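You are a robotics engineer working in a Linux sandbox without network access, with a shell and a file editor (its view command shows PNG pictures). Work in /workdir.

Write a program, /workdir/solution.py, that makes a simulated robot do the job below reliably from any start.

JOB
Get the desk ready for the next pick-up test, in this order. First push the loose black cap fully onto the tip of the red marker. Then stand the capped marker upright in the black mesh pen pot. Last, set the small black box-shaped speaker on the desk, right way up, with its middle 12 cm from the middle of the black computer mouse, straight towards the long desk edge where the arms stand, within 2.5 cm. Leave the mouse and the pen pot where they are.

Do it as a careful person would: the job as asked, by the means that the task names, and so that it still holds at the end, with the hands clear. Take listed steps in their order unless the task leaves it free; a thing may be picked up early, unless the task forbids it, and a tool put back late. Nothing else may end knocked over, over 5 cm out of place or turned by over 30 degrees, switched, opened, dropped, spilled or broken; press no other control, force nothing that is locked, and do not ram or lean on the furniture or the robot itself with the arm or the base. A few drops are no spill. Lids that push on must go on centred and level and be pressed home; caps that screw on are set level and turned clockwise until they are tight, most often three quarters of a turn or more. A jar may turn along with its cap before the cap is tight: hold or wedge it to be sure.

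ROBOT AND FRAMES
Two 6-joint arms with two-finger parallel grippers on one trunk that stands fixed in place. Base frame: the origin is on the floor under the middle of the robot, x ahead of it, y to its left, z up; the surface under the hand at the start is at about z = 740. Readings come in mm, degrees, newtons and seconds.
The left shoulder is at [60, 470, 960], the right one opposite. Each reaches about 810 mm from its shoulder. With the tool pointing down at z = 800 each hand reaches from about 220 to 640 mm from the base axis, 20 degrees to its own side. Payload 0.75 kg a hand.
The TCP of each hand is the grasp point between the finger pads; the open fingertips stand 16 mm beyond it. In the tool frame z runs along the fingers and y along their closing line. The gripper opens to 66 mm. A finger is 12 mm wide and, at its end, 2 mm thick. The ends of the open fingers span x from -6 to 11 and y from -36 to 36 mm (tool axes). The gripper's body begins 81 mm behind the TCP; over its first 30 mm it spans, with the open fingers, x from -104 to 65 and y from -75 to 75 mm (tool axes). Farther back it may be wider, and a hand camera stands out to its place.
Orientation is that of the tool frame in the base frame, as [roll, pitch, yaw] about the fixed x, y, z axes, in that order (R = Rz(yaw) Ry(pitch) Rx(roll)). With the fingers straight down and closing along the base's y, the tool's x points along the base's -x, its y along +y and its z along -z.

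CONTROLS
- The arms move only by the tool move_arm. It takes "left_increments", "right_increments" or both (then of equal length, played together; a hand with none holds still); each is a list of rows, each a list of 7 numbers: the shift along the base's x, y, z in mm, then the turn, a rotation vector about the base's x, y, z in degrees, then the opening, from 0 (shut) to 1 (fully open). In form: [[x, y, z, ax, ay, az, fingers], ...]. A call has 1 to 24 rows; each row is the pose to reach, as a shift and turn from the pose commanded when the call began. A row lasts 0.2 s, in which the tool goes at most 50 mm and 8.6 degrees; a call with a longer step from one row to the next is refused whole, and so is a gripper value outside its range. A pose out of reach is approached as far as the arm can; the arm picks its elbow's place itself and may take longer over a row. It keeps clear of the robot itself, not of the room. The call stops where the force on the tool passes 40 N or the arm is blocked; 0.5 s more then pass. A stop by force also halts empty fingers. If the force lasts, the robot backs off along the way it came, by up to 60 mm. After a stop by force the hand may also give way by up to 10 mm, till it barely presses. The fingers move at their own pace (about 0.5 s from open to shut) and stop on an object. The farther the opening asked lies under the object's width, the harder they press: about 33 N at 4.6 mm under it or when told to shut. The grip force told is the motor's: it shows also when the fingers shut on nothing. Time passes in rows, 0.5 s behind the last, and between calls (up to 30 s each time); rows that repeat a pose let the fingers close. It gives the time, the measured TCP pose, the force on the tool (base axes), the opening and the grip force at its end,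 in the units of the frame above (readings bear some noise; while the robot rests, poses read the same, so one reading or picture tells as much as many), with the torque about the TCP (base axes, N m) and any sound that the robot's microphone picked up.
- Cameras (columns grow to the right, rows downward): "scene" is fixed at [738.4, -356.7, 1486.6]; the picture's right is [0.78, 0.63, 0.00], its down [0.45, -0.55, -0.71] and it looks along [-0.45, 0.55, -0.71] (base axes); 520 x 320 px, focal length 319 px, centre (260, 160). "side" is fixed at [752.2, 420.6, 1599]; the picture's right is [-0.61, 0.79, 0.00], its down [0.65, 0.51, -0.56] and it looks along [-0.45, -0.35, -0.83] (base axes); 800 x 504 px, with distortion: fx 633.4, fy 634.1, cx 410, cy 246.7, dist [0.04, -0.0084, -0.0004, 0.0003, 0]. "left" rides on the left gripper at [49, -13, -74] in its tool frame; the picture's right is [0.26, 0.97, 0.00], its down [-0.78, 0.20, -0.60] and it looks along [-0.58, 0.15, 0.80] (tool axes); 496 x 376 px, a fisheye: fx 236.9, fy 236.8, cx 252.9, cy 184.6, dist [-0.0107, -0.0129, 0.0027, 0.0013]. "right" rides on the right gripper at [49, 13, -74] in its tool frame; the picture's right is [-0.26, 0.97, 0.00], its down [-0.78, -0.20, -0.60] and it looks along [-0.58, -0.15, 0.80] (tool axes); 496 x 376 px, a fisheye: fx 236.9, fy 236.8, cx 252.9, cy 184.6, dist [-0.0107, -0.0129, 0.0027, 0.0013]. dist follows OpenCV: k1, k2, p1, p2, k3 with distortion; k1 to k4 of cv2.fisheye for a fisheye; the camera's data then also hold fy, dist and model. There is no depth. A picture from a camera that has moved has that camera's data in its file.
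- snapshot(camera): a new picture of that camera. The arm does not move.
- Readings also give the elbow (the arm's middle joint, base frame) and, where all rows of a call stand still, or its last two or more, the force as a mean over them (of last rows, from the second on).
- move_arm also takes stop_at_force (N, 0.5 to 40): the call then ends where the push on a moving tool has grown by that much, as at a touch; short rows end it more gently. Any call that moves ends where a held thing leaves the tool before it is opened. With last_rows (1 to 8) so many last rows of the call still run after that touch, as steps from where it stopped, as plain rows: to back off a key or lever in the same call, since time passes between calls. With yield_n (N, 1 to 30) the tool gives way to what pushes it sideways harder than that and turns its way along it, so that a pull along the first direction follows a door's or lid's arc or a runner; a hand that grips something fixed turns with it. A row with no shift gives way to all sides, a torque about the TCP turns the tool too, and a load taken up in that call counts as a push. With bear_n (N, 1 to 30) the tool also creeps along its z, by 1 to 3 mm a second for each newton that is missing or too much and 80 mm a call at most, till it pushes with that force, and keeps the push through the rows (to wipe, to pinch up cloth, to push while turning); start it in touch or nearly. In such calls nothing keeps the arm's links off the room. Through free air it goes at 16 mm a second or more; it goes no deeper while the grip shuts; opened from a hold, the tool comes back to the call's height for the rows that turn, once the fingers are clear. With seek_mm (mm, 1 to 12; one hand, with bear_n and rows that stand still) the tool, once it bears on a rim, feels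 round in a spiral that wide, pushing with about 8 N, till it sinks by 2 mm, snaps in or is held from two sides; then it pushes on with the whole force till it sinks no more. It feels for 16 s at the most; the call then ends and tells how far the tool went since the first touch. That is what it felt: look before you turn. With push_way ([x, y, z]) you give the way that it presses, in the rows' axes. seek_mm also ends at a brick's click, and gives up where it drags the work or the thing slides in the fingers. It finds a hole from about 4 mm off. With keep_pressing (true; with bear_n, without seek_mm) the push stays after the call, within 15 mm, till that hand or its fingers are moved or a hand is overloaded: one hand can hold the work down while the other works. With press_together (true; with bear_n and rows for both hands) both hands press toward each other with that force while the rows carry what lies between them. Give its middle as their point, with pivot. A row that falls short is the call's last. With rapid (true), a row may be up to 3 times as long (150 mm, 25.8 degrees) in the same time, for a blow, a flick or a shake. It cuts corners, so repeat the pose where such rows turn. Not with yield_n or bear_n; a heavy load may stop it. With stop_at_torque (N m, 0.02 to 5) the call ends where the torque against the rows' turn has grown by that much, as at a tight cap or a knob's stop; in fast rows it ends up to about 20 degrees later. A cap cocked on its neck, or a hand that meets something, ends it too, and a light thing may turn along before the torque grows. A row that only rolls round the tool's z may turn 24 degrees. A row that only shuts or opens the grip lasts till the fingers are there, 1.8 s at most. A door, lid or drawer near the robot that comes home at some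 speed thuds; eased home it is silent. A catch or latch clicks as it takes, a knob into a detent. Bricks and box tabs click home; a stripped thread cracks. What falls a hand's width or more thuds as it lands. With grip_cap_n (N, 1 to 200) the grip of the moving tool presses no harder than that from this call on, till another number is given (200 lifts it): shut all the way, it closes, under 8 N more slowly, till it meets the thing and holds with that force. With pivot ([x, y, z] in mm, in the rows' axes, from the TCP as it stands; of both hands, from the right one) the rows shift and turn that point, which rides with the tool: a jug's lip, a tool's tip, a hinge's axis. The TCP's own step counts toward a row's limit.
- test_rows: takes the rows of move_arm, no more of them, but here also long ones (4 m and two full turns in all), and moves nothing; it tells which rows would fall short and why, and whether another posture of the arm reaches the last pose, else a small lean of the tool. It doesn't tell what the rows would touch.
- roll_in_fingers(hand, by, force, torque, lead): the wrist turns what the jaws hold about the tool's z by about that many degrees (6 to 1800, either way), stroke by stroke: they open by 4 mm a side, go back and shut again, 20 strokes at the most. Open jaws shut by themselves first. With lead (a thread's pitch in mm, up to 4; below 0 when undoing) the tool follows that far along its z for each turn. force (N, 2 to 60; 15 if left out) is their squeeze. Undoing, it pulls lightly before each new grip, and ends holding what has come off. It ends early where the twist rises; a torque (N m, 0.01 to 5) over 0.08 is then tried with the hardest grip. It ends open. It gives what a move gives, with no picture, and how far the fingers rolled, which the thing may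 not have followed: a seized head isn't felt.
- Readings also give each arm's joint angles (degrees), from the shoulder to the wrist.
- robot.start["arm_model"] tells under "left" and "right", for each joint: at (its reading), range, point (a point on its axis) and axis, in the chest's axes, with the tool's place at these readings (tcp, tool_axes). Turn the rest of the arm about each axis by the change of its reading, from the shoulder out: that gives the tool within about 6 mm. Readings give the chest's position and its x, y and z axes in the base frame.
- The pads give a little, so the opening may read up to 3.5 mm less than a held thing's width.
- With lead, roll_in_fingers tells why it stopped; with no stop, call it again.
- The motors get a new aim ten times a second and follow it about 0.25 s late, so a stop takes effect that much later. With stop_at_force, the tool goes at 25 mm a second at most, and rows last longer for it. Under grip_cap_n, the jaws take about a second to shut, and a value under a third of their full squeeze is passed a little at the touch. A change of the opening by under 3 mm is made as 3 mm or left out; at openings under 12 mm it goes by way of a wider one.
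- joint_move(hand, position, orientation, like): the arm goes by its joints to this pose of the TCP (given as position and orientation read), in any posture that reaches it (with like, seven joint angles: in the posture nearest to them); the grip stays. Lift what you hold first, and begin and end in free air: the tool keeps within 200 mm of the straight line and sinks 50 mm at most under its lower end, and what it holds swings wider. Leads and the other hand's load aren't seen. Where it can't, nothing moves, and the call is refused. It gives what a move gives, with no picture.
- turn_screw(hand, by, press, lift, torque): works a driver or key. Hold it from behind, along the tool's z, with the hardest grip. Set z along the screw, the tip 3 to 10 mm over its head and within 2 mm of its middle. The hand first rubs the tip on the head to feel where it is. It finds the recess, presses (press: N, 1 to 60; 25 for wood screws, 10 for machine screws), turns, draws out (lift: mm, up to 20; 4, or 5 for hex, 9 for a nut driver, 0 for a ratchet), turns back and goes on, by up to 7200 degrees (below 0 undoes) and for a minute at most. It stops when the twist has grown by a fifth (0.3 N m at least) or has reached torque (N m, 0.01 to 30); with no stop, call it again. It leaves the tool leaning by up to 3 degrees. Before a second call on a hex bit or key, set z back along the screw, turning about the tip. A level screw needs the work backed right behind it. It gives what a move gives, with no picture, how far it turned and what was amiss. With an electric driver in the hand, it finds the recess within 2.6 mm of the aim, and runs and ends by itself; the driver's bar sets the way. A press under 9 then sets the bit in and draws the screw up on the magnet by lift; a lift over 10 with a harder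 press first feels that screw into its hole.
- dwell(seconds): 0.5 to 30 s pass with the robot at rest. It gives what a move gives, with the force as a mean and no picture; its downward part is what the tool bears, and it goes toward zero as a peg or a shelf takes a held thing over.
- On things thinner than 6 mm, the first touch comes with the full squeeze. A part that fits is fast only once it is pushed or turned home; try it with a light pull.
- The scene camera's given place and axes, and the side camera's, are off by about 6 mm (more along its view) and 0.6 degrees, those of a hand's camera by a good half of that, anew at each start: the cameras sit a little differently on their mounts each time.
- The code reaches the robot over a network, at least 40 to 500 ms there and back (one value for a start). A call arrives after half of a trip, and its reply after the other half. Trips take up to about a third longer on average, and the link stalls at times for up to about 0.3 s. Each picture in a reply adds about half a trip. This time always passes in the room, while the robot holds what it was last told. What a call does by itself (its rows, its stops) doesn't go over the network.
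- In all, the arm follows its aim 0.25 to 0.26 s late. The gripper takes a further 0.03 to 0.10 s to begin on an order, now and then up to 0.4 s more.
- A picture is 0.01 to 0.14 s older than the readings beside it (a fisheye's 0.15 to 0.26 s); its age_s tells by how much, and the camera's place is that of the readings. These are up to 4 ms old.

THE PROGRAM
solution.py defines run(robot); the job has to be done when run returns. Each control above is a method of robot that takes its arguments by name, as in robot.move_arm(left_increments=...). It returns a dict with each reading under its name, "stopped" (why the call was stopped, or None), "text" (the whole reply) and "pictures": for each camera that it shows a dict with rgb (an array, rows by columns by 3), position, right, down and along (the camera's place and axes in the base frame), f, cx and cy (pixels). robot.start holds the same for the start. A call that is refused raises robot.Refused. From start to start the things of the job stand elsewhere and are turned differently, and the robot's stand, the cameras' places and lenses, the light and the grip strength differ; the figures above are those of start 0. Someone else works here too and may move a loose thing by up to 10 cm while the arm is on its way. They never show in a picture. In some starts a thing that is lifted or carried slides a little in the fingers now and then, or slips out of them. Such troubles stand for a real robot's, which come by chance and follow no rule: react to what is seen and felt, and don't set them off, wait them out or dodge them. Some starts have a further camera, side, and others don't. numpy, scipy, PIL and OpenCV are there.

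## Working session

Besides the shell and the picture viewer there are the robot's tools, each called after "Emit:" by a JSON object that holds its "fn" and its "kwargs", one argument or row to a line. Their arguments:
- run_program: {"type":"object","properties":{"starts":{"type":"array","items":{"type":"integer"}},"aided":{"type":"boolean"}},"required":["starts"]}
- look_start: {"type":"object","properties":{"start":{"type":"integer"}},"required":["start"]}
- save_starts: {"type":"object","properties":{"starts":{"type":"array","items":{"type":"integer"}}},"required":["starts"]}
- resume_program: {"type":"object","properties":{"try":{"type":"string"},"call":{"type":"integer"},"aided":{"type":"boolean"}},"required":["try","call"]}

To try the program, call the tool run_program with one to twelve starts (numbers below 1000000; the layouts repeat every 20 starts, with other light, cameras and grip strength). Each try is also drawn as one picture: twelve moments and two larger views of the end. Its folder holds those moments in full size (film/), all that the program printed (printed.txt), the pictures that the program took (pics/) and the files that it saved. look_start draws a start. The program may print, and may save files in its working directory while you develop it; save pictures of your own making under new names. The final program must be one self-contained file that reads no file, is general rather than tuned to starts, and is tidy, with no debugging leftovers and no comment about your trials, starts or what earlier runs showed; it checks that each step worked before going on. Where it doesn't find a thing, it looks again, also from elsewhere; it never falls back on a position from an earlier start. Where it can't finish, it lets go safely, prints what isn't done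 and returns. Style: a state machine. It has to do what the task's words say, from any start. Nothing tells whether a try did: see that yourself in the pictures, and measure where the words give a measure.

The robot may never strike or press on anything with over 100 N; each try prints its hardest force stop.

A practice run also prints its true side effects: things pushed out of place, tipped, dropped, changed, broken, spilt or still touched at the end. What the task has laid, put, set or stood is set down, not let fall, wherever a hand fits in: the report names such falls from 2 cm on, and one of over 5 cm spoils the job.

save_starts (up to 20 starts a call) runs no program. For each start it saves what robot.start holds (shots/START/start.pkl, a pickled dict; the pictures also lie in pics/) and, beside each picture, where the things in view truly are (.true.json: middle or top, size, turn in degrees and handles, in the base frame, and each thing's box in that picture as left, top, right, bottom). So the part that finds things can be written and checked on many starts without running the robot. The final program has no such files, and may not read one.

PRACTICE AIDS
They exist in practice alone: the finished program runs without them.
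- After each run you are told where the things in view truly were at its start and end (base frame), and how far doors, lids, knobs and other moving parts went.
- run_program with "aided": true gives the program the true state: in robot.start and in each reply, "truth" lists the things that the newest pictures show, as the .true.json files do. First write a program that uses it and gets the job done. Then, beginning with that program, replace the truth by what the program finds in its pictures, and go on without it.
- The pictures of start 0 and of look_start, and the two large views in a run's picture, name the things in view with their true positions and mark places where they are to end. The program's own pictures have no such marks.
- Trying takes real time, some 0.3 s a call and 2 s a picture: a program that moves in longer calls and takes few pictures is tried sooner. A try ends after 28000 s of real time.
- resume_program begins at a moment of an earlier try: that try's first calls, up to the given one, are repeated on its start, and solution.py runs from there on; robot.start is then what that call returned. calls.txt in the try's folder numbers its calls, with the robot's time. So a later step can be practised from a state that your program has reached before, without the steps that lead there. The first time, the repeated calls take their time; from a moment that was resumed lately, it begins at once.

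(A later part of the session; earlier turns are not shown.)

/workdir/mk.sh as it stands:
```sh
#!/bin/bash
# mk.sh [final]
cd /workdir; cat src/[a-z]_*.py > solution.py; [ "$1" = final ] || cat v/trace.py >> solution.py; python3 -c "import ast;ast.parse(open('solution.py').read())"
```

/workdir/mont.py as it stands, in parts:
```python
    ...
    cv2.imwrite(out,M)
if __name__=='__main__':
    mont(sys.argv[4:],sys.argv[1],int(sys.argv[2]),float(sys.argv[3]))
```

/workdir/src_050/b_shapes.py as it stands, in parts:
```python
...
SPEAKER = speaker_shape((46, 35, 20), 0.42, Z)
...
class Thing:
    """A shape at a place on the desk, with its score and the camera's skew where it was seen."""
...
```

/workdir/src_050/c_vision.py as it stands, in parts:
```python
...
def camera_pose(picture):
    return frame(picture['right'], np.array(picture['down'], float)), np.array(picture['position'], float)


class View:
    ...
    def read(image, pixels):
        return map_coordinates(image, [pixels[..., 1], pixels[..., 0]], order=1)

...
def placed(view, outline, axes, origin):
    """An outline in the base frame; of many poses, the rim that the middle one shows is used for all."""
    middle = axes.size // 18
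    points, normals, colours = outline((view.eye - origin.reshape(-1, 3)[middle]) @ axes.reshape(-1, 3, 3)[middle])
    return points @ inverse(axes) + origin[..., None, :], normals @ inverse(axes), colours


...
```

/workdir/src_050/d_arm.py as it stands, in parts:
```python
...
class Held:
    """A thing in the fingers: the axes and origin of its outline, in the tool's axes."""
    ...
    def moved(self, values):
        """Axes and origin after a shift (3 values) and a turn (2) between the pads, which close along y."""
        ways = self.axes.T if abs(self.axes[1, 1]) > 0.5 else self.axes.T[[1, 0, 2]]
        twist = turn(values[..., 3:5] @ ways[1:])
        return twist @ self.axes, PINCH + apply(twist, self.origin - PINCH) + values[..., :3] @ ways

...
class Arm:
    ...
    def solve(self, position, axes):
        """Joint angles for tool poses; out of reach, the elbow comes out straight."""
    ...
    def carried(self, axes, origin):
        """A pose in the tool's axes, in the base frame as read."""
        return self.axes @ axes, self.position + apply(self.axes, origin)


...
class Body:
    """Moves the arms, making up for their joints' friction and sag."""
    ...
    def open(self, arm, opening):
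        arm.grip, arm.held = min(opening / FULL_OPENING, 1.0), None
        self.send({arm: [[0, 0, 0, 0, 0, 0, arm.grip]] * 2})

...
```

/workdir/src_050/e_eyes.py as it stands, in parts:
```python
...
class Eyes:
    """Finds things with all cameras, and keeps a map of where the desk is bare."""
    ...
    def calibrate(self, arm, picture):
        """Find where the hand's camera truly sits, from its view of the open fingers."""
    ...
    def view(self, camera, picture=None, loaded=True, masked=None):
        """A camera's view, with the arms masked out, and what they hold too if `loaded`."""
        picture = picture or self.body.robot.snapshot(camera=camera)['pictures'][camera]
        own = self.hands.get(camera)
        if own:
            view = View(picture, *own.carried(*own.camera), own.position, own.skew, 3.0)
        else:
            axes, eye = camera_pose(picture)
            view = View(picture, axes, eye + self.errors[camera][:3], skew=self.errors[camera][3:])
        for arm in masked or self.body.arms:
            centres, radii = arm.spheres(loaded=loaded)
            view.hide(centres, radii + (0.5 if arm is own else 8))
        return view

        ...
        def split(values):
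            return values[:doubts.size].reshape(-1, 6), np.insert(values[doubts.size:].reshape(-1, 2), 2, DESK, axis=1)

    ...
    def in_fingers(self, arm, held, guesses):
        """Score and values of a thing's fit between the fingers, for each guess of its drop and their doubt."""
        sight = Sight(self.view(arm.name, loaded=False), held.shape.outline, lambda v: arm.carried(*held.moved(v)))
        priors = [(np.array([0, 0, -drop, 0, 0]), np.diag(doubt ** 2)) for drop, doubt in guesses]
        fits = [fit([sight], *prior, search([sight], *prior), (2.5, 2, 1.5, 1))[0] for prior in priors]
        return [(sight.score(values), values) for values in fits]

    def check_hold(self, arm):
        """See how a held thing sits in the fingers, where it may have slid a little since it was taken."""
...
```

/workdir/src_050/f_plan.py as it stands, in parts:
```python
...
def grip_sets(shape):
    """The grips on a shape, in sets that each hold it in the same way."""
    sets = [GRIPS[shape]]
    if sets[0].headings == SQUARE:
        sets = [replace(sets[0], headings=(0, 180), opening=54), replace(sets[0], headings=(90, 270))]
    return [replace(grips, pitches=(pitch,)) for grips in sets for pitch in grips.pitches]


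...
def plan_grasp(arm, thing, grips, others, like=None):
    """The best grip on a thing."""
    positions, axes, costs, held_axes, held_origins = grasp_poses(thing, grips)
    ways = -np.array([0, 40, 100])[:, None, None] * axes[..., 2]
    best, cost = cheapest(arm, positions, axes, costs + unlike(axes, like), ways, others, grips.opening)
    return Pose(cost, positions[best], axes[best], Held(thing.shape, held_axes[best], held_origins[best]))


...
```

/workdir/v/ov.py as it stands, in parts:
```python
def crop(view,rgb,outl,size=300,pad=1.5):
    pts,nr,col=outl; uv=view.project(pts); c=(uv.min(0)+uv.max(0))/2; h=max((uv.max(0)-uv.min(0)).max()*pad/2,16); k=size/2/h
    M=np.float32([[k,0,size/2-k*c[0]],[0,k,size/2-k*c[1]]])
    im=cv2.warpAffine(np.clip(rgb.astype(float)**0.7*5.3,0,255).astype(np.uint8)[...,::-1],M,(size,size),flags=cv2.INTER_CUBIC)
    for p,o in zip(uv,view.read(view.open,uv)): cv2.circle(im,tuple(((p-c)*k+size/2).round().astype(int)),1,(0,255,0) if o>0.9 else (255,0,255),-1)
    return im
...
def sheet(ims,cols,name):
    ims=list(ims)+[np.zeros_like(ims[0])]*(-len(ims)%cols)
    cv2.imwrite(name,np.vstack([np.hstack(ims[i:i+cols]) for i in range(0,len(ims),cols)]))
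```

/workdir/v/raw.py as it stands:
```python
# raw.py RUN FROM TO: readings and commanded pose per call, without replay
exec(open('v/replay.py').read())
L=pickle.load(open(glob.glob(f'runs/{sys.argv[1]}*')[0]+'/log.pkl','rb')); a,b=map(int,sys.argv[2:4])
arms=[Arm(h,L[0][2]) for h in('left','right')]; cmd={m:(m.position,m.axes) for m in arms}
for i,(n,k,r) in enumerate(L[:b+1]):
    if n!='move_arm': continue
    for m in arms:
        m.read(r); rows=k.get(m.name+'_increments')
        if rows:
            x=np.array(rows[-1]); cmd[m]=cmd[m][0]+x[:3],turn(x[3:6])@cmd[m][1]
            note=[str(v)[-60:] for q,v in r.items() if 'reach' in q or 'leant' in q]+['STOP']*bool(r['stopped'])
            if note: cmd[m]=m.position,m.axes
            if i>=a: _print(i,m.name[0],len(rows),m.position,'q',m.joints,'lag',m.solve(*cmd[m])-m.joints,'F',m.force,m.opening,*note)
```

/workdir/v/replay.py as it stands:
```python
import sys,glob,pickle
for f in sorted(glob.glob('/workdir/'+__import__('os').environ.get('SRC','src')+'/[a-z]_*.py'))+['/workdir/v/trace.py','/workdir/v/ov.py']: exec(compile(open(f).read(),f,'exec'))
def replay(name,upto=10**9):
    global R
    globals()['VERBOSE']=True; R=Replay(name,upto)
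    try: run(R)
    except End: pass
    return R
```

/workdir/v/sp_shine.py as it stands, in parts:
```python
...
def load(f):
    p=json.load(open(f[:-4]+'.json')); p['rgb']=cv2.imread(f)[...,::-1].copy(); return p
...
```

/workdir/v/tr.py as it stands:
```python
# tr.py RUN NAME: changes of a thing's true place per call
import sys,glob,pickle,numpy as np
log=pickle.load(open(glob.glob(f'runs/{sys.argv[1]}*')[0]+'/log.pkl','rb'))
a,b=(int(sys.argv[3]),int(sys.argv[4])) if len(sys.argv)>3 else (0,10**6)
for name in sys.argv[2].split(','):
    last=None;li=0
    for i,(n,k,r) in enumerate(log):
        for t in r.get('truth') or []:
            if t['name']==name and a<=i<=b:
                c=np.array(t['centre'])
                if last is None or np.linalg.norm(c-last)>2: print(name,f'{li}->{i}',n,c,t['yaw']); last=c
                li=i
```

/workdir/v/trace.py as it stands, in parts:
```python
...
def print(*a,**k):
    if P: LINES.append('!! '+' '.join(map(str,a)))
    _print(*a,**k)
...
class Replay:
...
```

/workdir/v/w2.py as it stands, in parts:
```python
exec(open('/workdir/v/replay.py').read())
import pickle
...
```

View /workdir/v/a.png

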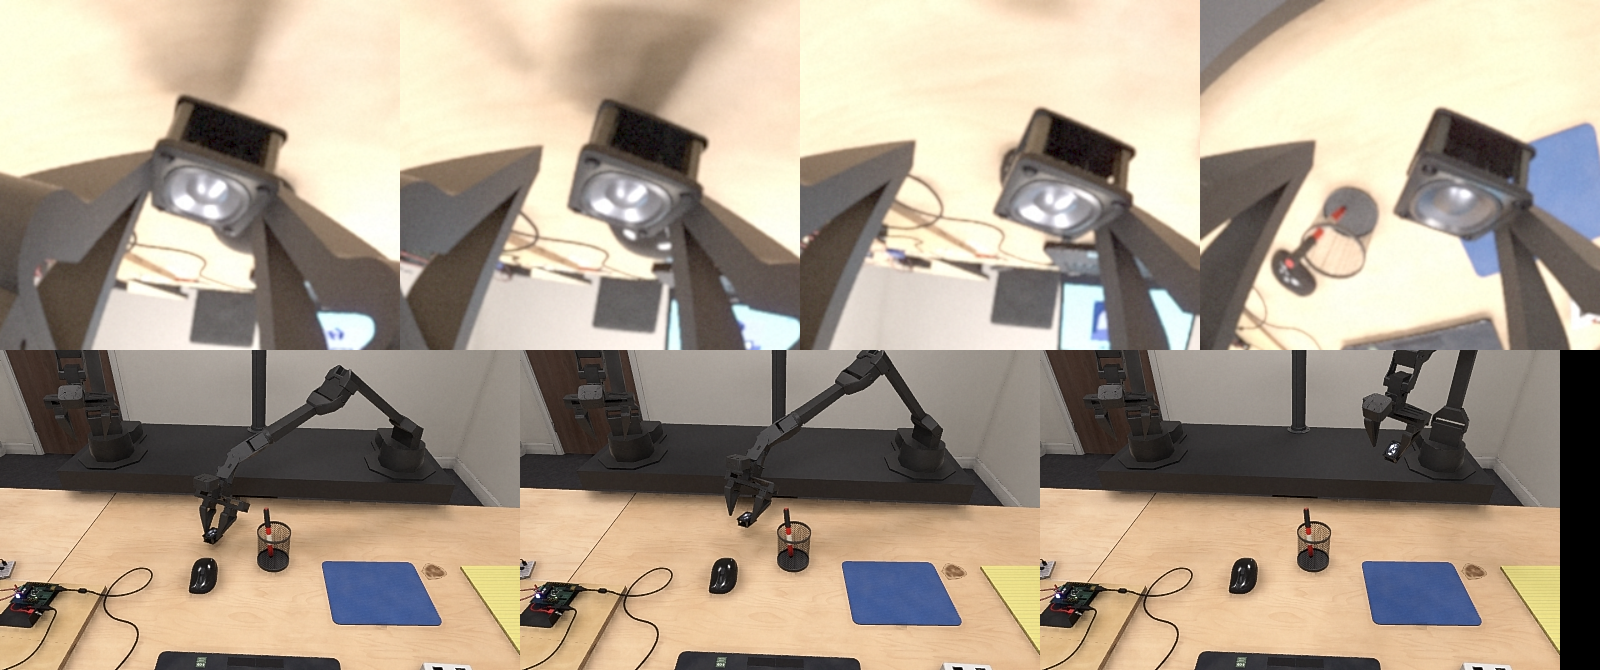

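```bash
cd /workdir; ./mk.sh; cat v/holds.py | head -30; cat v/ov.py | head -40; grep -c . v/*.py
```

```text
import glob,re,sys,numpy as np
from numpy import array
for f in sorted(glob.glob('runs/0*/trace.txt')):
    if f.split('/')[1][:3]<sys.argv[1]: continue
    L=open(f).read().split('\n'); st='';what=''
    for i,l in enumerate(L):
        if '== take' in l: what=l.split()[4]
        elif '==' in l: st=l.split()[-1]
        if 'in_fingers' in l and ('seen' in L[i-1] or '==' in L[i-1] or 'cap_marker' in L[i-2] or 'look' in L[i-1]):
            t=l.split('in_fingers')[1]; t=re.sub(r'(?<=[\d.])\s+(?=[-\d])',',',t); a,b=eval(t)
            if b[0]>a[0]+0.04: print(f.split('/')[1],l.split()[0],st,what,a[0],a[1],b[0],b[1],'ACC' if b[0]>a[0]+0.08 else '')
def crop(view,rgb,outl,size=300,pad=1.5):
    pts,nr,col=outl; uv=view.project(pts); c=(uv.min(0)+uv.max(0))/2; h=max((uv.max(0)-uv.min(0)).max()*pad/2,16); k=size/2/h
    M=np.float32([[k,0,size/2-k*c[0]],[0,k,size/2-k*c[1]]])
    im=cv2.warpAffine(np.clip(rgb.astype(float)**0.7*5.3,0,255).astype(np.uint8)[...,::-1],M,(size,size),flags=cv2.INTER_CUBIC)
    for p,o in zip(uv,view.read(view.open,uv)): cv2.circle(im,tuple(((p-c)*k+size/2).round().astype(int)),1,(0,255,0) if o>0.9 else (255,0,255),-1)
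    return im
def thing_crop(view,rgb,t,**kw):
    im=crop(view,rgb,placed(view,t.shape.outline,*view.unskew(*t.pose(),t.skew)),**kw); cv2.putText(im,f'{t.shape.name} {t.score:.2f} r{t.rise:.0f}',(3,14),0,0.5,(255,0,0),1); return im
def sheet(ims,cols,name):
    ims=list(ims)+[np.zeros_like(ims[0])]*(-len(ims)%cols)
    cv2.imwrite(name,np.vstack([np.hstack(ims[i:i+cols]) for i in range(0,len(ims),cols)]))
v/cl.py:20
v/creep.py:15
v/creep2.py:15
v/crop.py:12
v/ed.py:6
v/fine.py:16
v/holds.py:11
v/jl.py:23
v/lib.py:12
v/mont.py:12
v/moves.py:14
v/o1.py:16
v/o2.py:19
v/ov.py:11
v/peck.py:16
v/pl.py:20
v/q.py:15
v/raw.py:13
v/reach.py:21
v/replay.py:8
v/res.py:9
v/rock.py:19
v/slide.py:22
v/slip.py:15
v/sp.py:19
v/sp_crop.py:22
v/sp_pics.py:15
v/sp_shine.py:21
v/stat1.py:11
v/stat2.py:19
v/stat3.py:28
v/stuck.py:14
v/t1.py:19
v/t2.py:6
v/t3.py:36
v/t4.py:15
v/t5.py:30
v/t6.py:11
v/t7.py:49
v/th2.py:13
v/touch.py:10
v/tr.py:12
v/trace.py:104
v/truehand.py:29
v/w1.py:6
v/w2.py:20
v/way.py:7
v/x_loose.py:60
```

Emit:
{"fn": "run_program", "kwargs": {
  "starts": [121],
  "aided": true
}}

```text
start 121: the program ran to its end; ended at 737 s after 471 calls; force stops 0; side effects: none; picture: runs/051_start121/film.png
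truly, at the start (base frame, mm): red marker middle [413.0, 0.0, 746.0], turned -90.0 degrees; pen pot middle [437.0, 79.0, 789.0], turned 167.0 degrees; small speaker middle [646.0, 113.0, 750.0], turned 170.0 degrees; desk top [595.0, -350.0, 740.0], turned -90.0 degrees; computer mouse middle [505.0, -84.0, 760.0], turned -89.0 degrees; mouse mat middle [520.0, 320.0, 742.0], turned -87.0 degrees; red marker cap middle [500.0, -20.0, 765.0], turned -90.0 degrees; main mouse button middle [531.0, -71.0, 763.0], turned to -0.0 degrees (shut 0.0, open 2.0); menu mouse button middle [535.0, -96.0, 762.0], turned to -0.0 degrees (shut 0.0, open 2.0); scroll wheel middle [536.0, -83.0, 761.0], turned to -0.0 degrees (shut 0.0, open 360.0); small usb plug middle [592.0, -362.0, 772.0], turned -2.0 degrees
truly, at the end (base frame, mm): red marker middle [453.0, 61.0, 807.0], turned -50.0 degrees; pen pot middle [437.0, 79.0, 789.0], turned 167.0 degrees; small speaker middle [390.0, -81.0, 750.0], turned 144.0 degrees; desk top [595.0, -350.0, 740.0], turned -90.0 degrees; computer mouse middle [505.0, -84.0, 760.0], turned -89.0 degrees; red marker cap middle [459.0, 54.0, 856.0], turned -71.0 degrees; menu mouse button middle [535.0, -96.0, 762.0], turned to -0.0 degrees (shut 0.0, open 2.0); mouse mat middle [520.0, 320.0, 742.0], turned -87.0 degrees; scroll wheel middle [536.0, -83.0, 761.0], turned to -0.0 degrees (shut 0.0, open 360.0); main mouse button middle [531.0, -71.0, 763.0], turned to -0.0 degrees (shut 0.0, open 2.0); small usb plug middle [592.0, -362.0, 772.0], turned -2.0 degrees; round power plug middle [645.0, -384.0, 774.0], turned -2.0 degrees; seventh lead plug middle [626.0, -439.0, 785.0], turned -92.0 degrees; usb cable middle [665.0, -235.0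, 747.0]; eighth lead plug middle [618.0, -450.0, 785.0], turned -92.0 degrees; board power socket middle [645.0, -400.0, 774.0], slid to 0.0 (shut 0.0, open 0.0)
truly, parts that move: main mouse button turns from 0 (shut) to 2 (open) degrees: -0 at the start, -0 to -0 on the way, -0 at the end; menu mouse button turns from 0 (shut) to 2 (open) degrees: -0 at the start, -0 to -0 on the way, -0 at the end; scroll wheel turns from 0 (shut) to 360 (open) degrees: -0 at the start, -0 to -0 on the way, -0 at the end; board power socket slides from 0 (shut) to 0 (open) mm: 0 at the start, 0 to 0 on the way, 0 at the end; left carton flap turns from 180 (shut) to 0 (open) degrees: -0 at the start, -0 to -0 on the way, -0 at the end; back arrow key slides from 0 (shut) to 2 (open) mm: -0 at the start, -0 to -0 on the way, -0 at the end; second ctrl key slides from 0 (shut) to 2 (open) mm: -0 at the start, -0 to -0 on the way, -0 at the end; second alt key slides from 0 (shut) to 2 (open) mm: -0 at the start, -0 to -0 on the way, -0 at the end
fetch_parts: moved meanwhile: marker
fetch_parts: the fingers have not closed properly on the cap
fetch_parts: the cap is not where it was
fetch_parts: moved meanwhile: cap
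The desk is ready.
472 calls, picks ['marker', 'cap', 'marker', 'cap', 'marker', 'cap', 'speaker'] pecks 2
```

```bash
cd /workdir; grep -n "==\|!!\|shut\|touch\|in_fingers" runs/051_start121/trace.txt | cut -c1-190 | head -70; cat v/stuck.py
```

```text
2:[0 0s] == take marker right 8.3 (0, 15, -15, 30, -30, -42) ['left']
8:[22 42s]    touch 0.9 [-4.7, -9.4, 13.5]
9:[24 45s]    shut right 10.4 19.3
10:[25 46s] == pass_on
13:[35 56s]    in_fingers [(0.6, array([-1.5,  0.4, -1.5, -0.9,  0.8])), (0.6, array([-1.5,  0.4, -1.7, -1. ,  0.8]))]
14:[44 70s]    touch -1.1 [-11.4, -17.3, 13.4]
15:[47 74s] == survey
19:[61 92s] == take marker left 1.1 (28,) []
24:!! fetch_parts: moved meanwhile: marker
25:[79 125s] == recover
26:[79 125s] == survey
29:[90 147s] == take cap right 7.6 (-35, -28, -42) ['left']
35:[112 192s]    shut right 12.4 20.0
36:[113 194s] == pass_on
39:[123 205s]    in_fingers [(0.68, array([-0.8,  0.3,  0.9, -1.6, -0.1])), (0.68, array([-1. ,  0.4,  1.1, -2. , -0.3]))]
40:[130 218s]    touch 2.0 [-13.2, -14.2, 13.8]
41:[133 223s] == survey
45:[147 241s] == take marker right 1.7 (21,) []
51:[169 282s]    touch 3.6 [-12.3, -16.0, 20.5]
52:[171 285s]    shut right 10.7 20.5
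53:[172 286s] == take cap left 0.4 (-35,) []
60:[196 319s]    shut left 7.8 20.1
61:!! fetch_parts: the fingers have not closed properly on the cap
62:[197 321s] == recover
63:[199 324s] == survey
67:[208 332s] == take cap left 18.0 (0, 15, -15, 30, -30, -42) ['left']
71:!! fetch_parts: the cap is not where it was
72:[214 347s] == recover
73:[214 347s] == survey
76:[220 361s] == take cap right 22.0 (0, 15, -15, 30, -30, -42) ['left']
81:[231 381s]    in_fingers [(0.9, array([ 0.1, -0.1, -2.2, -6. ,  0.9])), (0.97, array([ -0.2,   0.4,  -5.8, -12.9,   0. ]))]
82:[238 395s]    touch 0.5 [-5.6, -7.2, 15.4]
85:!! fetch_parts: moved meanwhile: cap
86:[245 400s] == recover
87:[245 400s] == survey
91:[255 421s] == take marker right 0.3 (21,) []
97:[276 463s]    touch 3.5 [-14.2, -16.8, 22.2]
98:[278 466s]    shut right 10.7 20.1
99:[279 467s] == take cap left 0.7 (-28,) []
105:[296 491s]    shut left 11.7 19.9
106:[297 492s] == cap_marker
107:[298 492s]    in_fingers [(0.79, array([ 0.1, -0.4, -0.4,  2.2, -0.2])), (0.79, array([ 0.3, -0.5, -0.7,  2.1, -0.1]))]
108:[299 492s]    in_fingers [(0.98, array([-1.3,  0.4, -2.5, -0.6, -0.2])), (0.99, array([-1.3,  0.4, -2.6, -0.6, -0.2]))]
126:[354 561s]    in_fingers [(0.79, array([-0.7,  0. , -1.6,  1.5, -0.4])), (0.78, array([-1.4,  0.1, -2.7,  2. , -0.3]))]
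127:[354 561s] == stand_marker
130:[366 584s]    in_fingers [(0.88, array([ 0.6, -0.1, -0.1,  0.9,  0.4])), (0.87, array([ 0.5, -0.1, -0.3,  0.9,  0.4]))]
135:[382 603s]    touch -0.6 [3.3, -3.1, 12.1]
136:[385 607s] == survey
141:[399 622s] == take speaker left 6.3 (-35,) []
147:[422 665s]    touch 5.4 [0.6, -1.3, 10.5]
148:[424 668s]    shut left 34.7 20.4
149:[425 672s] == place_speaker
152:[437 687s]    in_fingers [(0.67, array([-2.6, -0.3, -4.2, -1.5,  0. ])), (0.79, array([ 2.1,  0.7, -7.8, -8. , -2.7]))]
153:[445 703s]    touch -0.9 [-7.9, 19.2, 10.7]
154:[450 708s]    in_fingers [(0.6, array([ 0.3,  7.7,  0.6, -1.4, -1.3])), (0.38, array([ 13.6,   7.2, -15. ,   0.6,  -1.6]))]
155:[455 716s]    in_fingers [(0.3, array([-7.4,  2.5, -0.5, -1.2, -4.6])), (0.71, array([  3.6,   1.4, -15.3,   0.3,  -5. ]))]
156:[457 720s] == survey
161:!! The desk is ready.
162:!! 472 calls, picks ['marker', 'cap', 'marker', 'cap', 'marker', 'cap', 'speaker'] pecks 2
import glob,re,sys
for f in sorted(sum([glob.glob(f'/workdir/runs/{p}*/trace.txt') for p in sys.argv[1:]],[])):
    L=open(f).read().split('\n'); out=[]; cur=None
    for l in L:
        m=re.search(r'take speaker (\w)\w+ \S+ \((.*?)\)',l)
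        if m: cur=[m[1],m[2][:4]]; out.append(cur); st=0; continue
        if '== take' in l: cur=None
        if cur is None: continue
        m=re.search(r'shut \w+ (\S+)',l)
        if m: cur.append(m[1]); st=1
        if 'touch' in l and st==1: st=2
        if 'in_fingers' in l and st==2:
            s=re.findall(r'\((-?\d\.\d+),',l); cur.append('STUCK' if float(s[0])>=float(s[1]) else 'ok')
    print(f.split('/')[-2],'|'.join(' '.join(o) for o in out if len(o)>2))
```

```bash
cd /workdir; cat > v/l121.py <<'E'
exec(open('/workdir/v/replay.py').read())
import json,io,contextlib
R=Replay('051_start121'); body=Body(R); eyes=Eyes(body); arm=body.arms[0]
cam0=arm.camera
for a in body.arms: eyes.calibrate(a,R.start['pictures'][a.name])
def pic(n):
    d='/workdir/runs/050_start121/pics/'; j=json.load(open(f'{d}{n}_left.json')); j['rgb']=cv2.imread(f'{d}{n}_left.png')[...,::-1].copy(); return j
def setup(n,opening):
    p=pic(n); axes,eye=camera_pose(p); arm.axes=axes@cam0[0].T; arm.position=eye-arm.axes@cam0[1]; arm.joints=arm.solve(arm.position,arm.axes); arm.opening=opening
    body.robot=type('r',(),{'snapshot':staticmethod(lambda camera:{'pictures':{camera:p}})}); return p
g=[g for g in grip_sets(SPEAKER) if g.pitches==(-43,) and g.headings==(0,180)][0]
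held=plan_grasp(arm,Thing(SPEAKER,np.array([646,113,740.]),170),g,[]).held
ims=[]
def show(p,held,v,label):
    view=eyes.view('left',loaded=False); im=crop(view,p['rgb'],placed(view,held.shape.outline,*arm.carried(*held.moved(v))),pad=2); cv2.putText(im,label,(3,14),0,0.5,(255,0,0),1); ims.append(im)
if __name__=='__main__':
  for n in (294,303):
    p=setup(n,33.5); arm.held=held; wide=Held.DOUBT * [2, 1.5, 3, 4, 2]
    r=eyes.in_fingers(arm,held,[(0,Held.DOUBT),(0,wide)]); print(n,arm.position,r)
    for s,v in r: show(p,held,v,f'{n} {s:.2f}')
    eyes.check_hold(arm)
  held=arm.held; arm.held=None
  for n,op,rise in ((316,46.5,16),(321,54,50)):
    p=setup(n,op); r=eyes.in_fingers(arm, held, [(drop, np.array([4, 4, 1.2, 3, 3])) for drop in (0, rise)]); print(n,arm.position,r)
    for s,v in r: show(p,held,v,f'{n} {s:.2f}')
  sheet(ims,4,'/workdir/v/a.png')
E
python3 v/l121.py
```

```text
Traceback (most recent call last):
  File "/workdir/v/l121.py", line 19, in <module>
    r=eyes.in_fingers(arm,held,[(0,Held.DOUBT),(0,wide)]); print(n,arm.position,r)
  File "/workdir/v/trace.py", line 42, in g
    if after: after(self,r,*a,**k)
              ~~~~~^^^^^^^^^^^^^^^
  File "/workdir/v/trace.py", line 54, in <lambda>
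    hook(Eyes,'in_fingers',lambda s,r,a,h,g:say('   in_fingers',[(round(float(x),2),v) for x,v in r]))
                                            ~~~^^^^^^^^^^^^^^^^^^^^^^^^^^^^^^^^^^^^^^^^^^^^^^^^^^^^^^
  File "/workdir/v/trace.py", line 28, in say
    line=f'[{len(P.log)-1} {P.last["t"]:.0f}s] '+' '.join(map(str,a)); LINES.append(line)
                 ^^^^^
AttributeError: 'NoneType' object has no attribute 'log'
```

View /workdir/v/a.png

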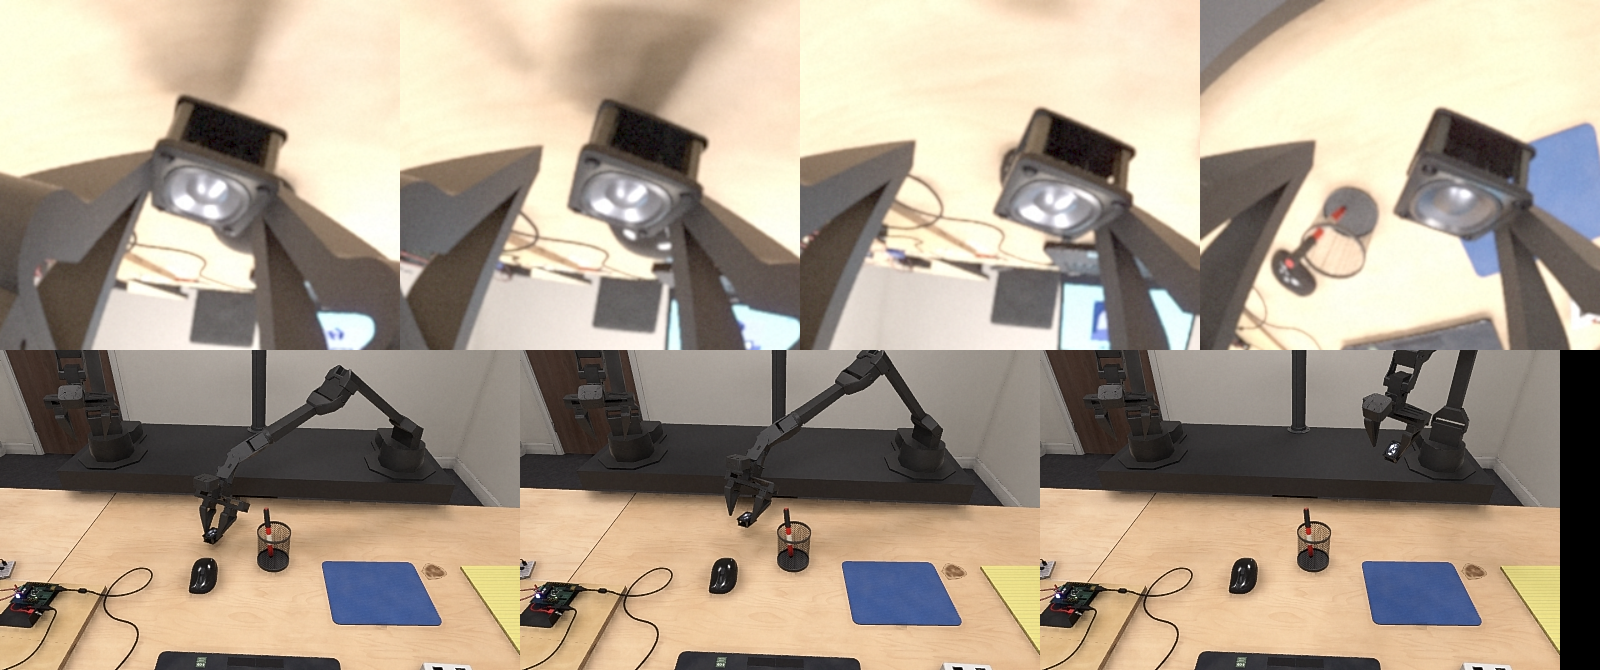

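```bash
cd /workdir; sed -i 's/^import json,io,contextlib/import json,io,contextlib\nsay=lambda *a:None/' v/l121.py; python3 v/l121.py
```

```text
294 [633.6 102.  778. ] [(np.float64(0.21061618676638993), array([ 4. ,  0.1,  0.5, 10.5, -0. ])), (np.float64(0.29732303834273754), array([-6.2, -0.9, -5.6, 29.9, -1.3]))]
303 [380.8 -92.5 792.5] [(np.float64(0.5051017194572422), array([ 1.9,  0.1, -2. ,  2.1,  0. ])), (np.float64(0.6831389939442157), array([-7.5, -0.9, -7.1, 12. , -2.2]))]
316 [378.1 -92.8 783.7] [(np.float64(0.6367669421746287), array([ 0.2, -6.9, -0.2, -0.8, -1.7])), (np.float64(0.3427653732942417), array([-12.1,  -7.4, -15. ,   0.3,  -2.4]))]
321 [344.1 -71.5 826.1] [(np.float64(0.7681965249386139), array([  1.1, -18.3,   0.4,  -0.8,  -2. ])), (np.float64(-0.000316501905520757), array([  0.,   0., -50.,   0.,   0.]))]
```

View /workdir/v/a.png

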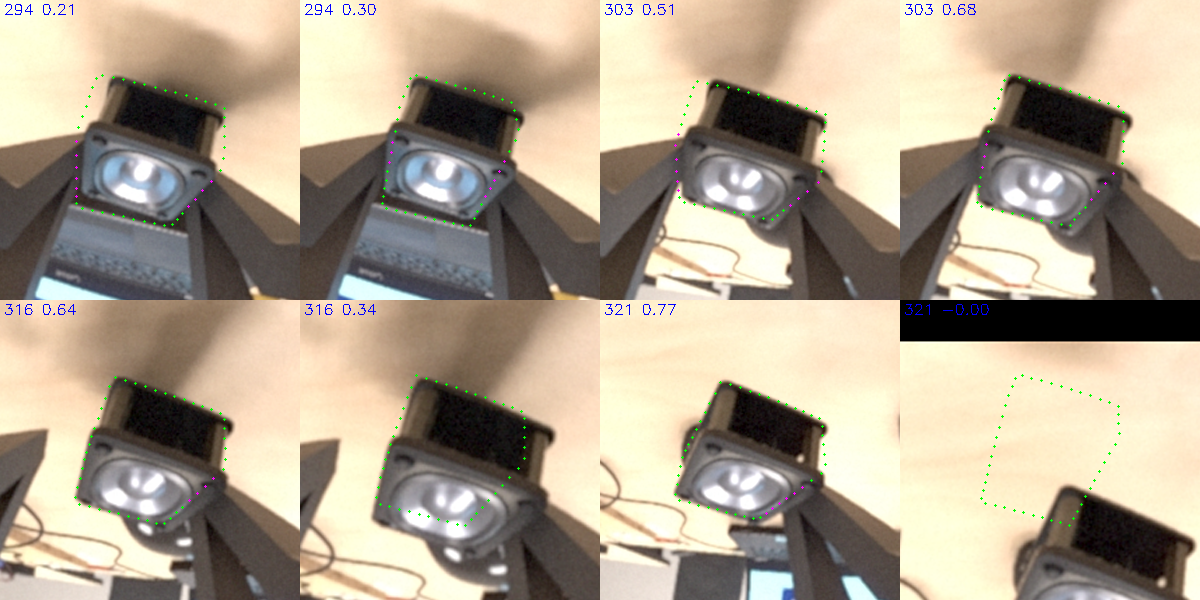

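```bash
cd /workdir; sed -i 's/g.pitches==(-43,)/g.pitches==(-35,)/; s/for n in (294,303)/for n in (303,303)/; s/((316,46.5,16),(321,54,50))/((316,46.5,16),(316,46.5,12),(316,46.5,9),(321,66,50))/' v/l121.py; python3 v/l121.py
```

```text
303 [380.8 -92.5 792.5] [(np.float64(0.5107836651667539), array([ 1.2,  0. , -2.6, -4. , -0. ])), (np.float64(0.4727807131859201), array([-5.4, -0.9, -4.3, 18.3, -0.3]))]
303 [380.8 -92.5 792.5] [(np.float64(0.5107836651667539), array([ 1.2,  0. , -2.6, -4. , -0. ])), (np.float64(0.4727807131859201), array([-5.4, -0.9, -4.3, 18.3, -0.3]))]
316 [378.1 -92.8 783.7] [(np.float64(0.5006155463024264), array([-1. , -7. , -0.7, -0. , -1.1])), (np.float64(0.2221837273132468), array([  4.7,  -7. , -16.5,  -3.4,  -1.4]))]
316 [378.1 -92.8 783.7] [(np.float64(0.5006155463024264), array([-1. , -7. , -0.7, -0. , -1.1])), (np.float64(0.5251389831639892), array([-10.5,  -7.9, -10.5,  -3.4,  -4.6]))]
316 [378.1 -92.8 783.7] [(np.float64(0.5006155463024264), array([-1. , -7. , -0.7, -0. , -1.1])), (np.float64(0.4738044129211761), array([-8.4, -7.5, -8.5, -3.1, -3.5]))]
321 [344.1 -71.5 826.1] [(np.float64(0.6787657881643445), array([  0.6, -18. ,   0.3,  -0.1,  -2.2])), (np.float64(-0.006389701228332394), array([  0.,   0., -50.,   0.,   0.]))]
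```

View /workdir/v/a.png

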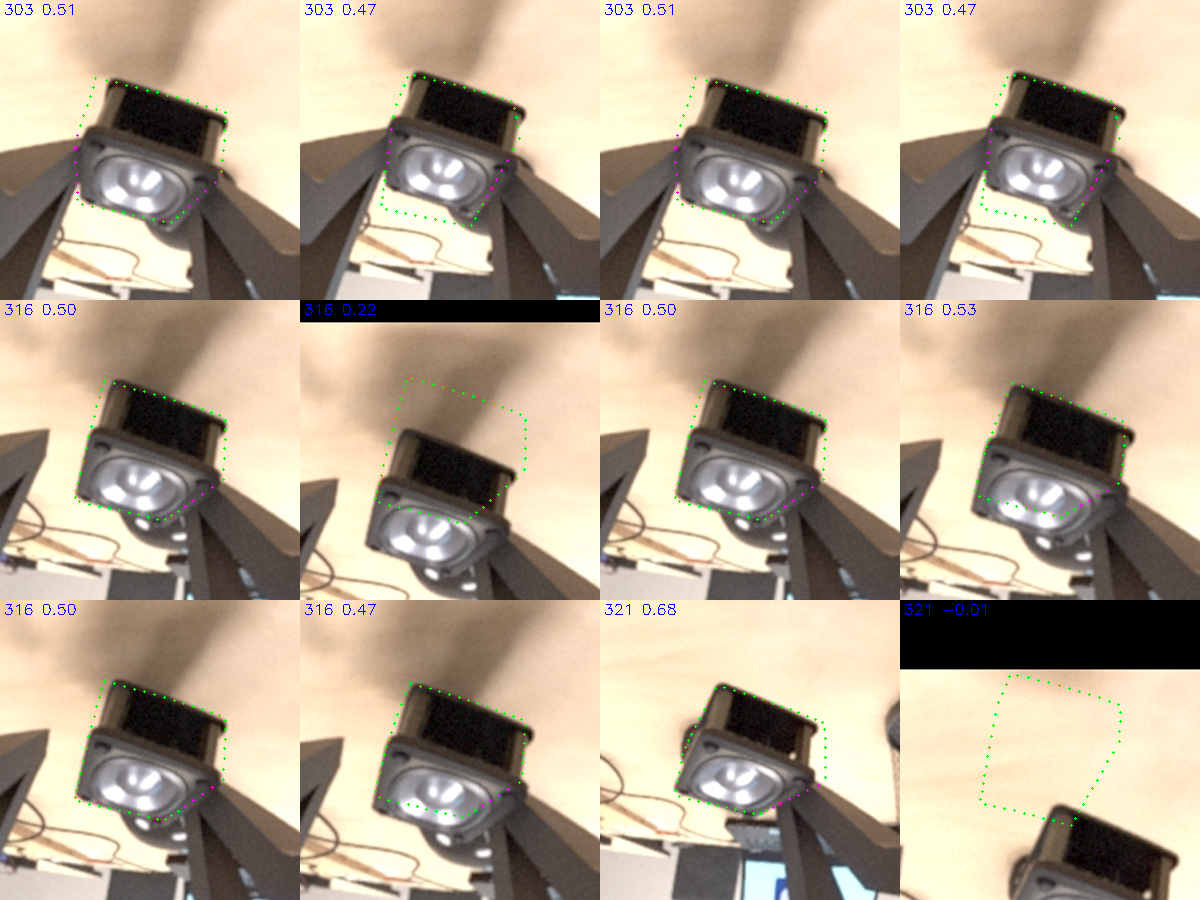

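```bash
cd /workdir; cat > v/lb.py <<'E'
import glob,re,sys,pickle,numpy as np
from numpy import array
rows=[]
for f in sorted(glob.glob('runs/0*/trace.txt')):
    if f.split('/')[1][:3]<sys.argv[1]: continue
    L=open(f).read().split('\n'); log=None
    for i,l in enumerate(L):
        if 'in_fingers' not in l: continue
        t=l.split('in_fingers')[1]; t=re.sub(r'(?<=[\d.])\s+(?=[-\d])',',',t)
        try: a,b=eval(t)
        except Exception: continue
        if not('touch' in L[i-1] or (rows and rows[-1][0]==f and rows[-1][1]==i-1)): continue
        log=log or pickle.load(open(f.replace('trace.txt','log.pkl'),'rb')); n=int(l[1:].split()[0])
        T=[t for t in log[n][2].get('truth') or [] if t['name']=='small speaker']
        rows.append((f,i,n,a,b,T[0]['centre'][2] if T else None))
for f,i,n,a,b,z in rows:
    if z is None: continue
    stuck=z>756
    pa=a[0]-0.02*(a[1][0]/4)**2; pb=b[0]-0.02*(b[1][0]/4)**2
    if (stuck!=(a[0]>=b[0])) or abs(a[0]-b[0])<0.15 or stuck!=(pa>=pb): print(f.split('/')[1],n,'z',z,'STUCK' if stuck else 'left ',a[0],a[1],b[0],b[1],'pen %.2f %.2f'%(pa,pb))
print(len(rows),sum(z is not None and z>756 for *_,z in rows))
E
python3 v/lb.py 030
```

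```text
030_start16 208 z 750.0 left  0.61 [-10.3   3.9  -2.8  10.8  -2.6] 0.74 [ -0.7  -0.9 -15.1  -1.   -0.6] pen 0.48 0.74
032_start20 48 z 763.0 STUCK 0.57 [ 6.3 -2.5 -0.9 -6.5 -7.1] 0.62 [ -0.8  -0.7 -14.3  -0.2  -4.5] pen 0.52 0.62
032_start20 157 z 763.0 STUCK 0.48 [ 7.4  0.8 -0.3 -1.3  0.7] 0.58 [  0.6   0.5 -17.7  -2.5   0.3] pen 0.41 0.58
032_start20 275 z 763.0 STUCK 0.52 [ 7.4  1.  -0.2 -1.5 -0.1] 0.69 [  2.4   0.9 -16.4  -2.6  -0.3] pen 0.45 0.68
032_start20 393 z 763.0 STUCK 0.56 [ 4.7  0.3 -0.3 -3.2 -0.4] 0.7 [  1.3  -0.2 -14.4   1.6  -1. ] pen 0.53 0.70
032_start20 512 z 763.0 STUCK 0.53 [ 6.8  0.6 -0.2 -1.4  1.2] 0.66 [  2.7   0.4 -16.2  -1.4   1.5] pen 0.47 0.65
032_start24 53 z 763.0 STUCK 0.59 [ 4.  -3.2 -0.3 -1.8 -1.1] 0.69 [ -3.3  -2.9 -16.7   2.7  -0.7] pen 0.57 0.68
032_start24 216 z 763.0 STUCK 0.46 [ 8.  -0.2 -0.3 -1.3 -0.2] 0.53 [ -0.2  -2.8 -18.1  -2.1  -0.5] pen 0.38 0.53
032_start24 406 z 757.0 STUCK 0.37 [-16.   11.3  -1.7  -1.8   7.5] 0.52 [ -2.2   5.4 -15.3  -0.3   3.3] pen 0.05 0.51
035_start41 275 z 766.0 STUCK 0.64 [ 0.1 -6.5  0.1  1.9 -0.9] 0.54 [-10.   -9.1 -11.4  -2.8  -5.7] pen 0.64 0.42
035_start53 207 z 750.0 left  0.09 [-3.8 -0.7  0.6 -1.2 -0.2] 0.34 [ 15.7   6.  -17.7   2.6   0.9] pen 0.07 0.03
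035_start57 293 z 755.0 left  0.45 [  4.  -11.4  -1.   -0.6  -0. ] 0.52 [ -1.2  -7.3 -14.3  -0.2  -0. ] pen 0.43 0.52
037_start46 275 z 750.0 left  0.51 [ 10.3   5.3  -2.8 -10.    3. ] 0.64 [  0.3   0.2 -10.9  -2.6  -1.5] pen 0.38 0.64
041_start40 266 z 763.0 STUCK 0.32 [10.8  0.2 -0.6  2.   0.3] 0.76 [  1.3   0.8 -16.6   0.   -1. ] pen 0.17 0.76
041_start41 271 z 767.0 STUCK 0.58 [-0.1 -6.8  0.1  0.1 -1.3] 0.51 [-11.4  -9.7 -11.7  -2.8  -6.3] pen 0.58 0.35
041_start41 278 z 765.0 STUCK 0.56 [-0.1 -6.7  0.1  0.  -0.7] 0.5 [-10.6  -9.3 -11.2  -2.5  -5.7] pen 0.56 0.36
042_start68 207 z 750.0 left  0.09 [-1.2 -2.6  2.  -3.3  0.7] 0.14 [  6.8  -3.7 -16.7   0.2   0.2] pen 0.09 0.08
043_start79 284 z 755.0 left  0.39 [ 2.7  6.7 -0.6 -0.8 -3.1] 0.49 [ -0.3   7.2 -13.    0.4  -2.4] pen 0.38 0.49
045_start93 235 z 767.0 STUCK 0.43 [ 0.1 -7.5 -0.8 -5.  -1.2] 0.28 [ -2.3  -7.5 -16.   -0.1   2.5] pen 0.43 0.27
045_start93 241 z 768.0 STUCK 0.41 [ 0.2 -7.6 -0.7 -4.1 -1.3] 0.27 [ -3.3  -7.8 -16.4   0.3   1.8] pen 0.41 0.26
047_start93 218 z 767.0 STUCK 0.41 [ 0.  -7.5 -0.7 -4.3 -2.1] 0.26 [ -2.1  -7.5 -15.7  -0.4   2.1] pen 0.41 0.25
047_start93 223 z 768.0 STUCK 0.4 [ 0.3 -7.6 -0.8 -4.3 -1.5] 0.26 [ -2.5  -7.7 -16.1  -0.    1.7] pen 0.40 0.25
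047_start93 235 z 766.0 STUCK 0.41 [ 0.1 -7.5 -0.8 -4.7 -1.6] 0.27 [ -1.9  -7.3 -15.6  -0.7   2.5] pen 0.41 0.27
047_start93 240 z 766.0 STUCK 0.42 [ 0.2 -7.5 -0.9 -5.  -1.3] 0.27 [ -1.7  -7.2 -15.4  -0.8   2.7] pen 0.42 0.27
048_start81 294 z 750.0 left  0.35 [13.9 -0.2 -1.   0.8 -1.4] 0.37 [  1.6   0.1 -15.7   0.5  -1.3] pen 0.11 0.37
049_start117 207 z 766.0 STUCK 0.55 [ 2.2  9.5 -1.8 -7.9  4. ] 0.47 [-14.1   5.9 -11.1   2.9   3. ] pen 0.54 0.22
183 58
```

```bash
cd /workdir; sed -n 41,86p runs/051_start121/trace.txt | cut -c1-170; python3 v/raw.py 051_start121 186 199 | cut -c1-170; python3 v/tr.py 051_start121 'red marker cap' 100 250
```

```text
[133 223s] == survey
[137 223s]    seen mou 0.89 e3 | pot 0.88 e3 | spe 1.22 e4 | cap 1.23 e2 | mar 0.97 e2
[142 230s]    seen mou 1.26 e2 | pot 0.87 e3 | spe 1.35 e4 | cap 1.27 e1 | mar 0.97 e2
[147 241s]    seen mou 1.74 e4 | pot 0.63 e5 | spe 1.79 e6 | mar 1.65 e2 | cap 1.45 e4
[147 241s] == take marker right 1.7 (21,) []
[152 253s]    seen mou 1.36 e4 | pot 0.48 e5 | spe 1.67 e7 | mar 1.63 e3 | cap 1.45 e4
[157 263s]    seen mou 0.89 e4 | pot 0.46 e5 | spe 1.25 e6 | mar 1.83 e2 | cap 1.67 e4
[157 263s]    close mar [ 276. -207.] h262 s0.97 e[-1. -7.] z-3 skew [-1.9 -1.3  1.1]
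[162 270s]    seen mou 0.87 e7 | pot 0.44 e8 | spe 1.25 e9 | mar 1.21 e3 | cap 1.75 e7
[162 270s]    close mar [ 277. -203.] h262 s1.00 e[ 0. -3.] z-3 skew [-0.9 -1.2  1.1]
[169 282s]    touch 3.6 [-12.3, -16.0, 20.5]
[171 285s]    shut right 10.7 20.5
[172 286s] == take cap left 0.4 (-35,) []
[176 286s]    seen mou 0.88 e5 | pot 0.45 e5 | spe 1.29 e7 | cap 1.18 e5
[181 294s]    seen mou 0.89 e5 | pot 0.43 e5 | spe 1.26 e6 | cap 0.68 e3
[186 302s]    seen mou 1.48 e5 | pot 0.47 e6 | spe 1.00 e7 | cap 1.06 e3
[186 302s]    close cap [314. -73.] h0 s0.76 e[ -5. -10.] z-5 skew [-3.8  3.6  1.4]
[192 309s]    seen mou 1.48 e7 | pot 0.49 e6 | spe 0.96 e8 | cap 0.70 e2
[192 309s]    close cap [313. -72.] h0 s0.95 e[-6. -9.] z-8 skew [-3.2  4.3  1.5]
[196 319s]    shut left 7.8 20.1
!! fetch_parts: the fingers have not closed properly on the cap
[197 321s] == recover
[199 324s] == survey
[203 324s]    seen mou 1.48 e6 | pot 0.49 e6 | spe 0.99 e7 | cap 1.28 e4
[208 332s]    facing FALLEN_CAP 370 true -131.0 0
[208 332s]    seen mou 1.27 e4 | pot 0.58 e5 | spe 1.22 e5 | cap 0.61 e21
[208 332s] == take cap left 18.0 (0, 15, -15, 30, -30, -42) ['left']
[214 347s]    facing FALLEN_CAP 370 true -131.0 0
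[214 347s]    seen mou 0.92 e4 | pot 0.47 e4 | spe 0.96 e5 | cap 0.61 e23
[214 347s]    close None
!! fetch_parts: the cap is not where it was
[214 347s] == recover
[214 347s] == survey
[220 361s]    facing FALLEN_CAP 370 true -131.0 0
[220 361s]    seen mou 1.34 e6 | pot 0.56 e7 | spe 1.01 e8 | cap 0.61 e22
[220 361s] == take cap right 22.0 (0, 15, -15, 30, -30, -42) ['left']
[225 371s]    facing FALLEN_CAP 370 true -131.0 0
[225 371s]    seen mou 0.87 e5 | pot 0.42 e4 | spe 1.15 e6 | cap 0.61 e24
[230 381s]    facing FALLEN_CAP 370 true -131.0 0
[230 381s]    seen mou 0.88 e4 | pot 0.44 e4 | spe 1.00 e5 | cap 0.61 e23
[231 381s]    in_fingers [(0.9, array([ 0.1, -0.1, -2.2, -6. ,  0.9])), (0.97, array([ -0.2,   0.4,  -5.8, -12.9,   0. ]))]
[238 395s]    touch 0.5 [-5.6, -7.2, 15.4]
[245 400s]    facing FALLEN_CAP 254 true -131.0 0
[245 400s]    seen mou 0.89 e5 | pot 0.85 e6 | spe 1.19 e8 | cap 0.63 e15 | mar 1.85 e4
!! fetch_parts: moved meanwhile: cap
[245 400s] == recover
187 l 4 [319.1 -45.5 806.2] q [-56.8  41.9  81.3 -32.7  37.2  68.6] lag [-0.5  0.2 -0.8  1.  -1.2 -0.9] F [-8.4, 13.3, 4.3] 40.0
188 l 2 [319.2 -49.  810.6] q [-56.8  42.1  80.2 -32.8  38.3  68.6] lag [-0.6  0.1 -0.5  1.7 -0.8 -1.8] F [-10.8, 15.3, 3.5] 40.0
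193 l 3 [315.4 -61.1 785.2] q [-58.1  45.9  78.5 -33.8  34.9  69. ] lag [-0.6 -0.1 -0.3  1.4 -1.5 -1.5] F [-5.4, 10.9, 4.5] 40.0
194 l 3 [313.9 -65.7 775.4] q [-58.5  47.6  77.3 -33.8  34.4  69.1] lag [-0.8  0.1 -0.7  1.9 -1.7 -2.3] F [-6.4, 14.4, 6.5] 40.0
195 l 2 [313.8 -68.8 775.8] q [-58.9  47.6  77.3 -33.7  33.4  68.5] lag [-0.7  0.1 -0.7  2.  -1.5 -2.2] F [-6.1, 11.4, 4.7] 40.0
196 l 6 [314.2 -68.9 775.7] q [-58.9  47.7  77.2 -33.3  33.4  67.8] lag [-0.7  0.  -0.6  1.6 -1.4 -1.6] F [-5.1, 11.3, 4.5] 7.8
197 l 2 [315.1 -71.1 776.3] q [-59.   47.7  77.1 -33.6  32.7  68.2] lag [-0.6 -0.  -0.5  1.9 -0.7 -1.9] F [3.4, -4.2, 3.1] 39.8
198 l 5 [314.4 -72.5 822.7] q [-59.2  42.8  76.4 -29.1  37.4  62.2] lag [-0.5 -2.4 -0.4  1.8 -0.8 -1.6] F [-0.9, 1.9, -9.1] 39.8
199 r 2 [ 289.3 -235.9  787.6] q [ 44.9  28.4 109.    1.3  63.4   4.3] lag [ 0.6 -0.8 -1.2 -0.7  0.2  0.9] F [-2.0, -1.1, -8.5] 10.5
red marker cap 0->100 snapshot [500. -20. 765.] -90.0
red marker cap 112->113 move_arm [502. -21. 784.] -90.0
red marker cap 117->118 move_arm [318. -65. 799.] -65.0
red marker cap 123->124 move_arm [322. -63. 778.] -65.0
red marker cap 125->126 move_arm [319. -64. 773.] -65.0
red marker cap 126->127 move_arm [320. -64. 770.] -65.0
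red marker cap 127->128 move_arm [320. -64. 766.] -65.0
red marker cap 195->196 move_arm [322. -53. 766.] -131.0
red marker cap 196->197 move_arm [326. -54. 765.] -131.0
```

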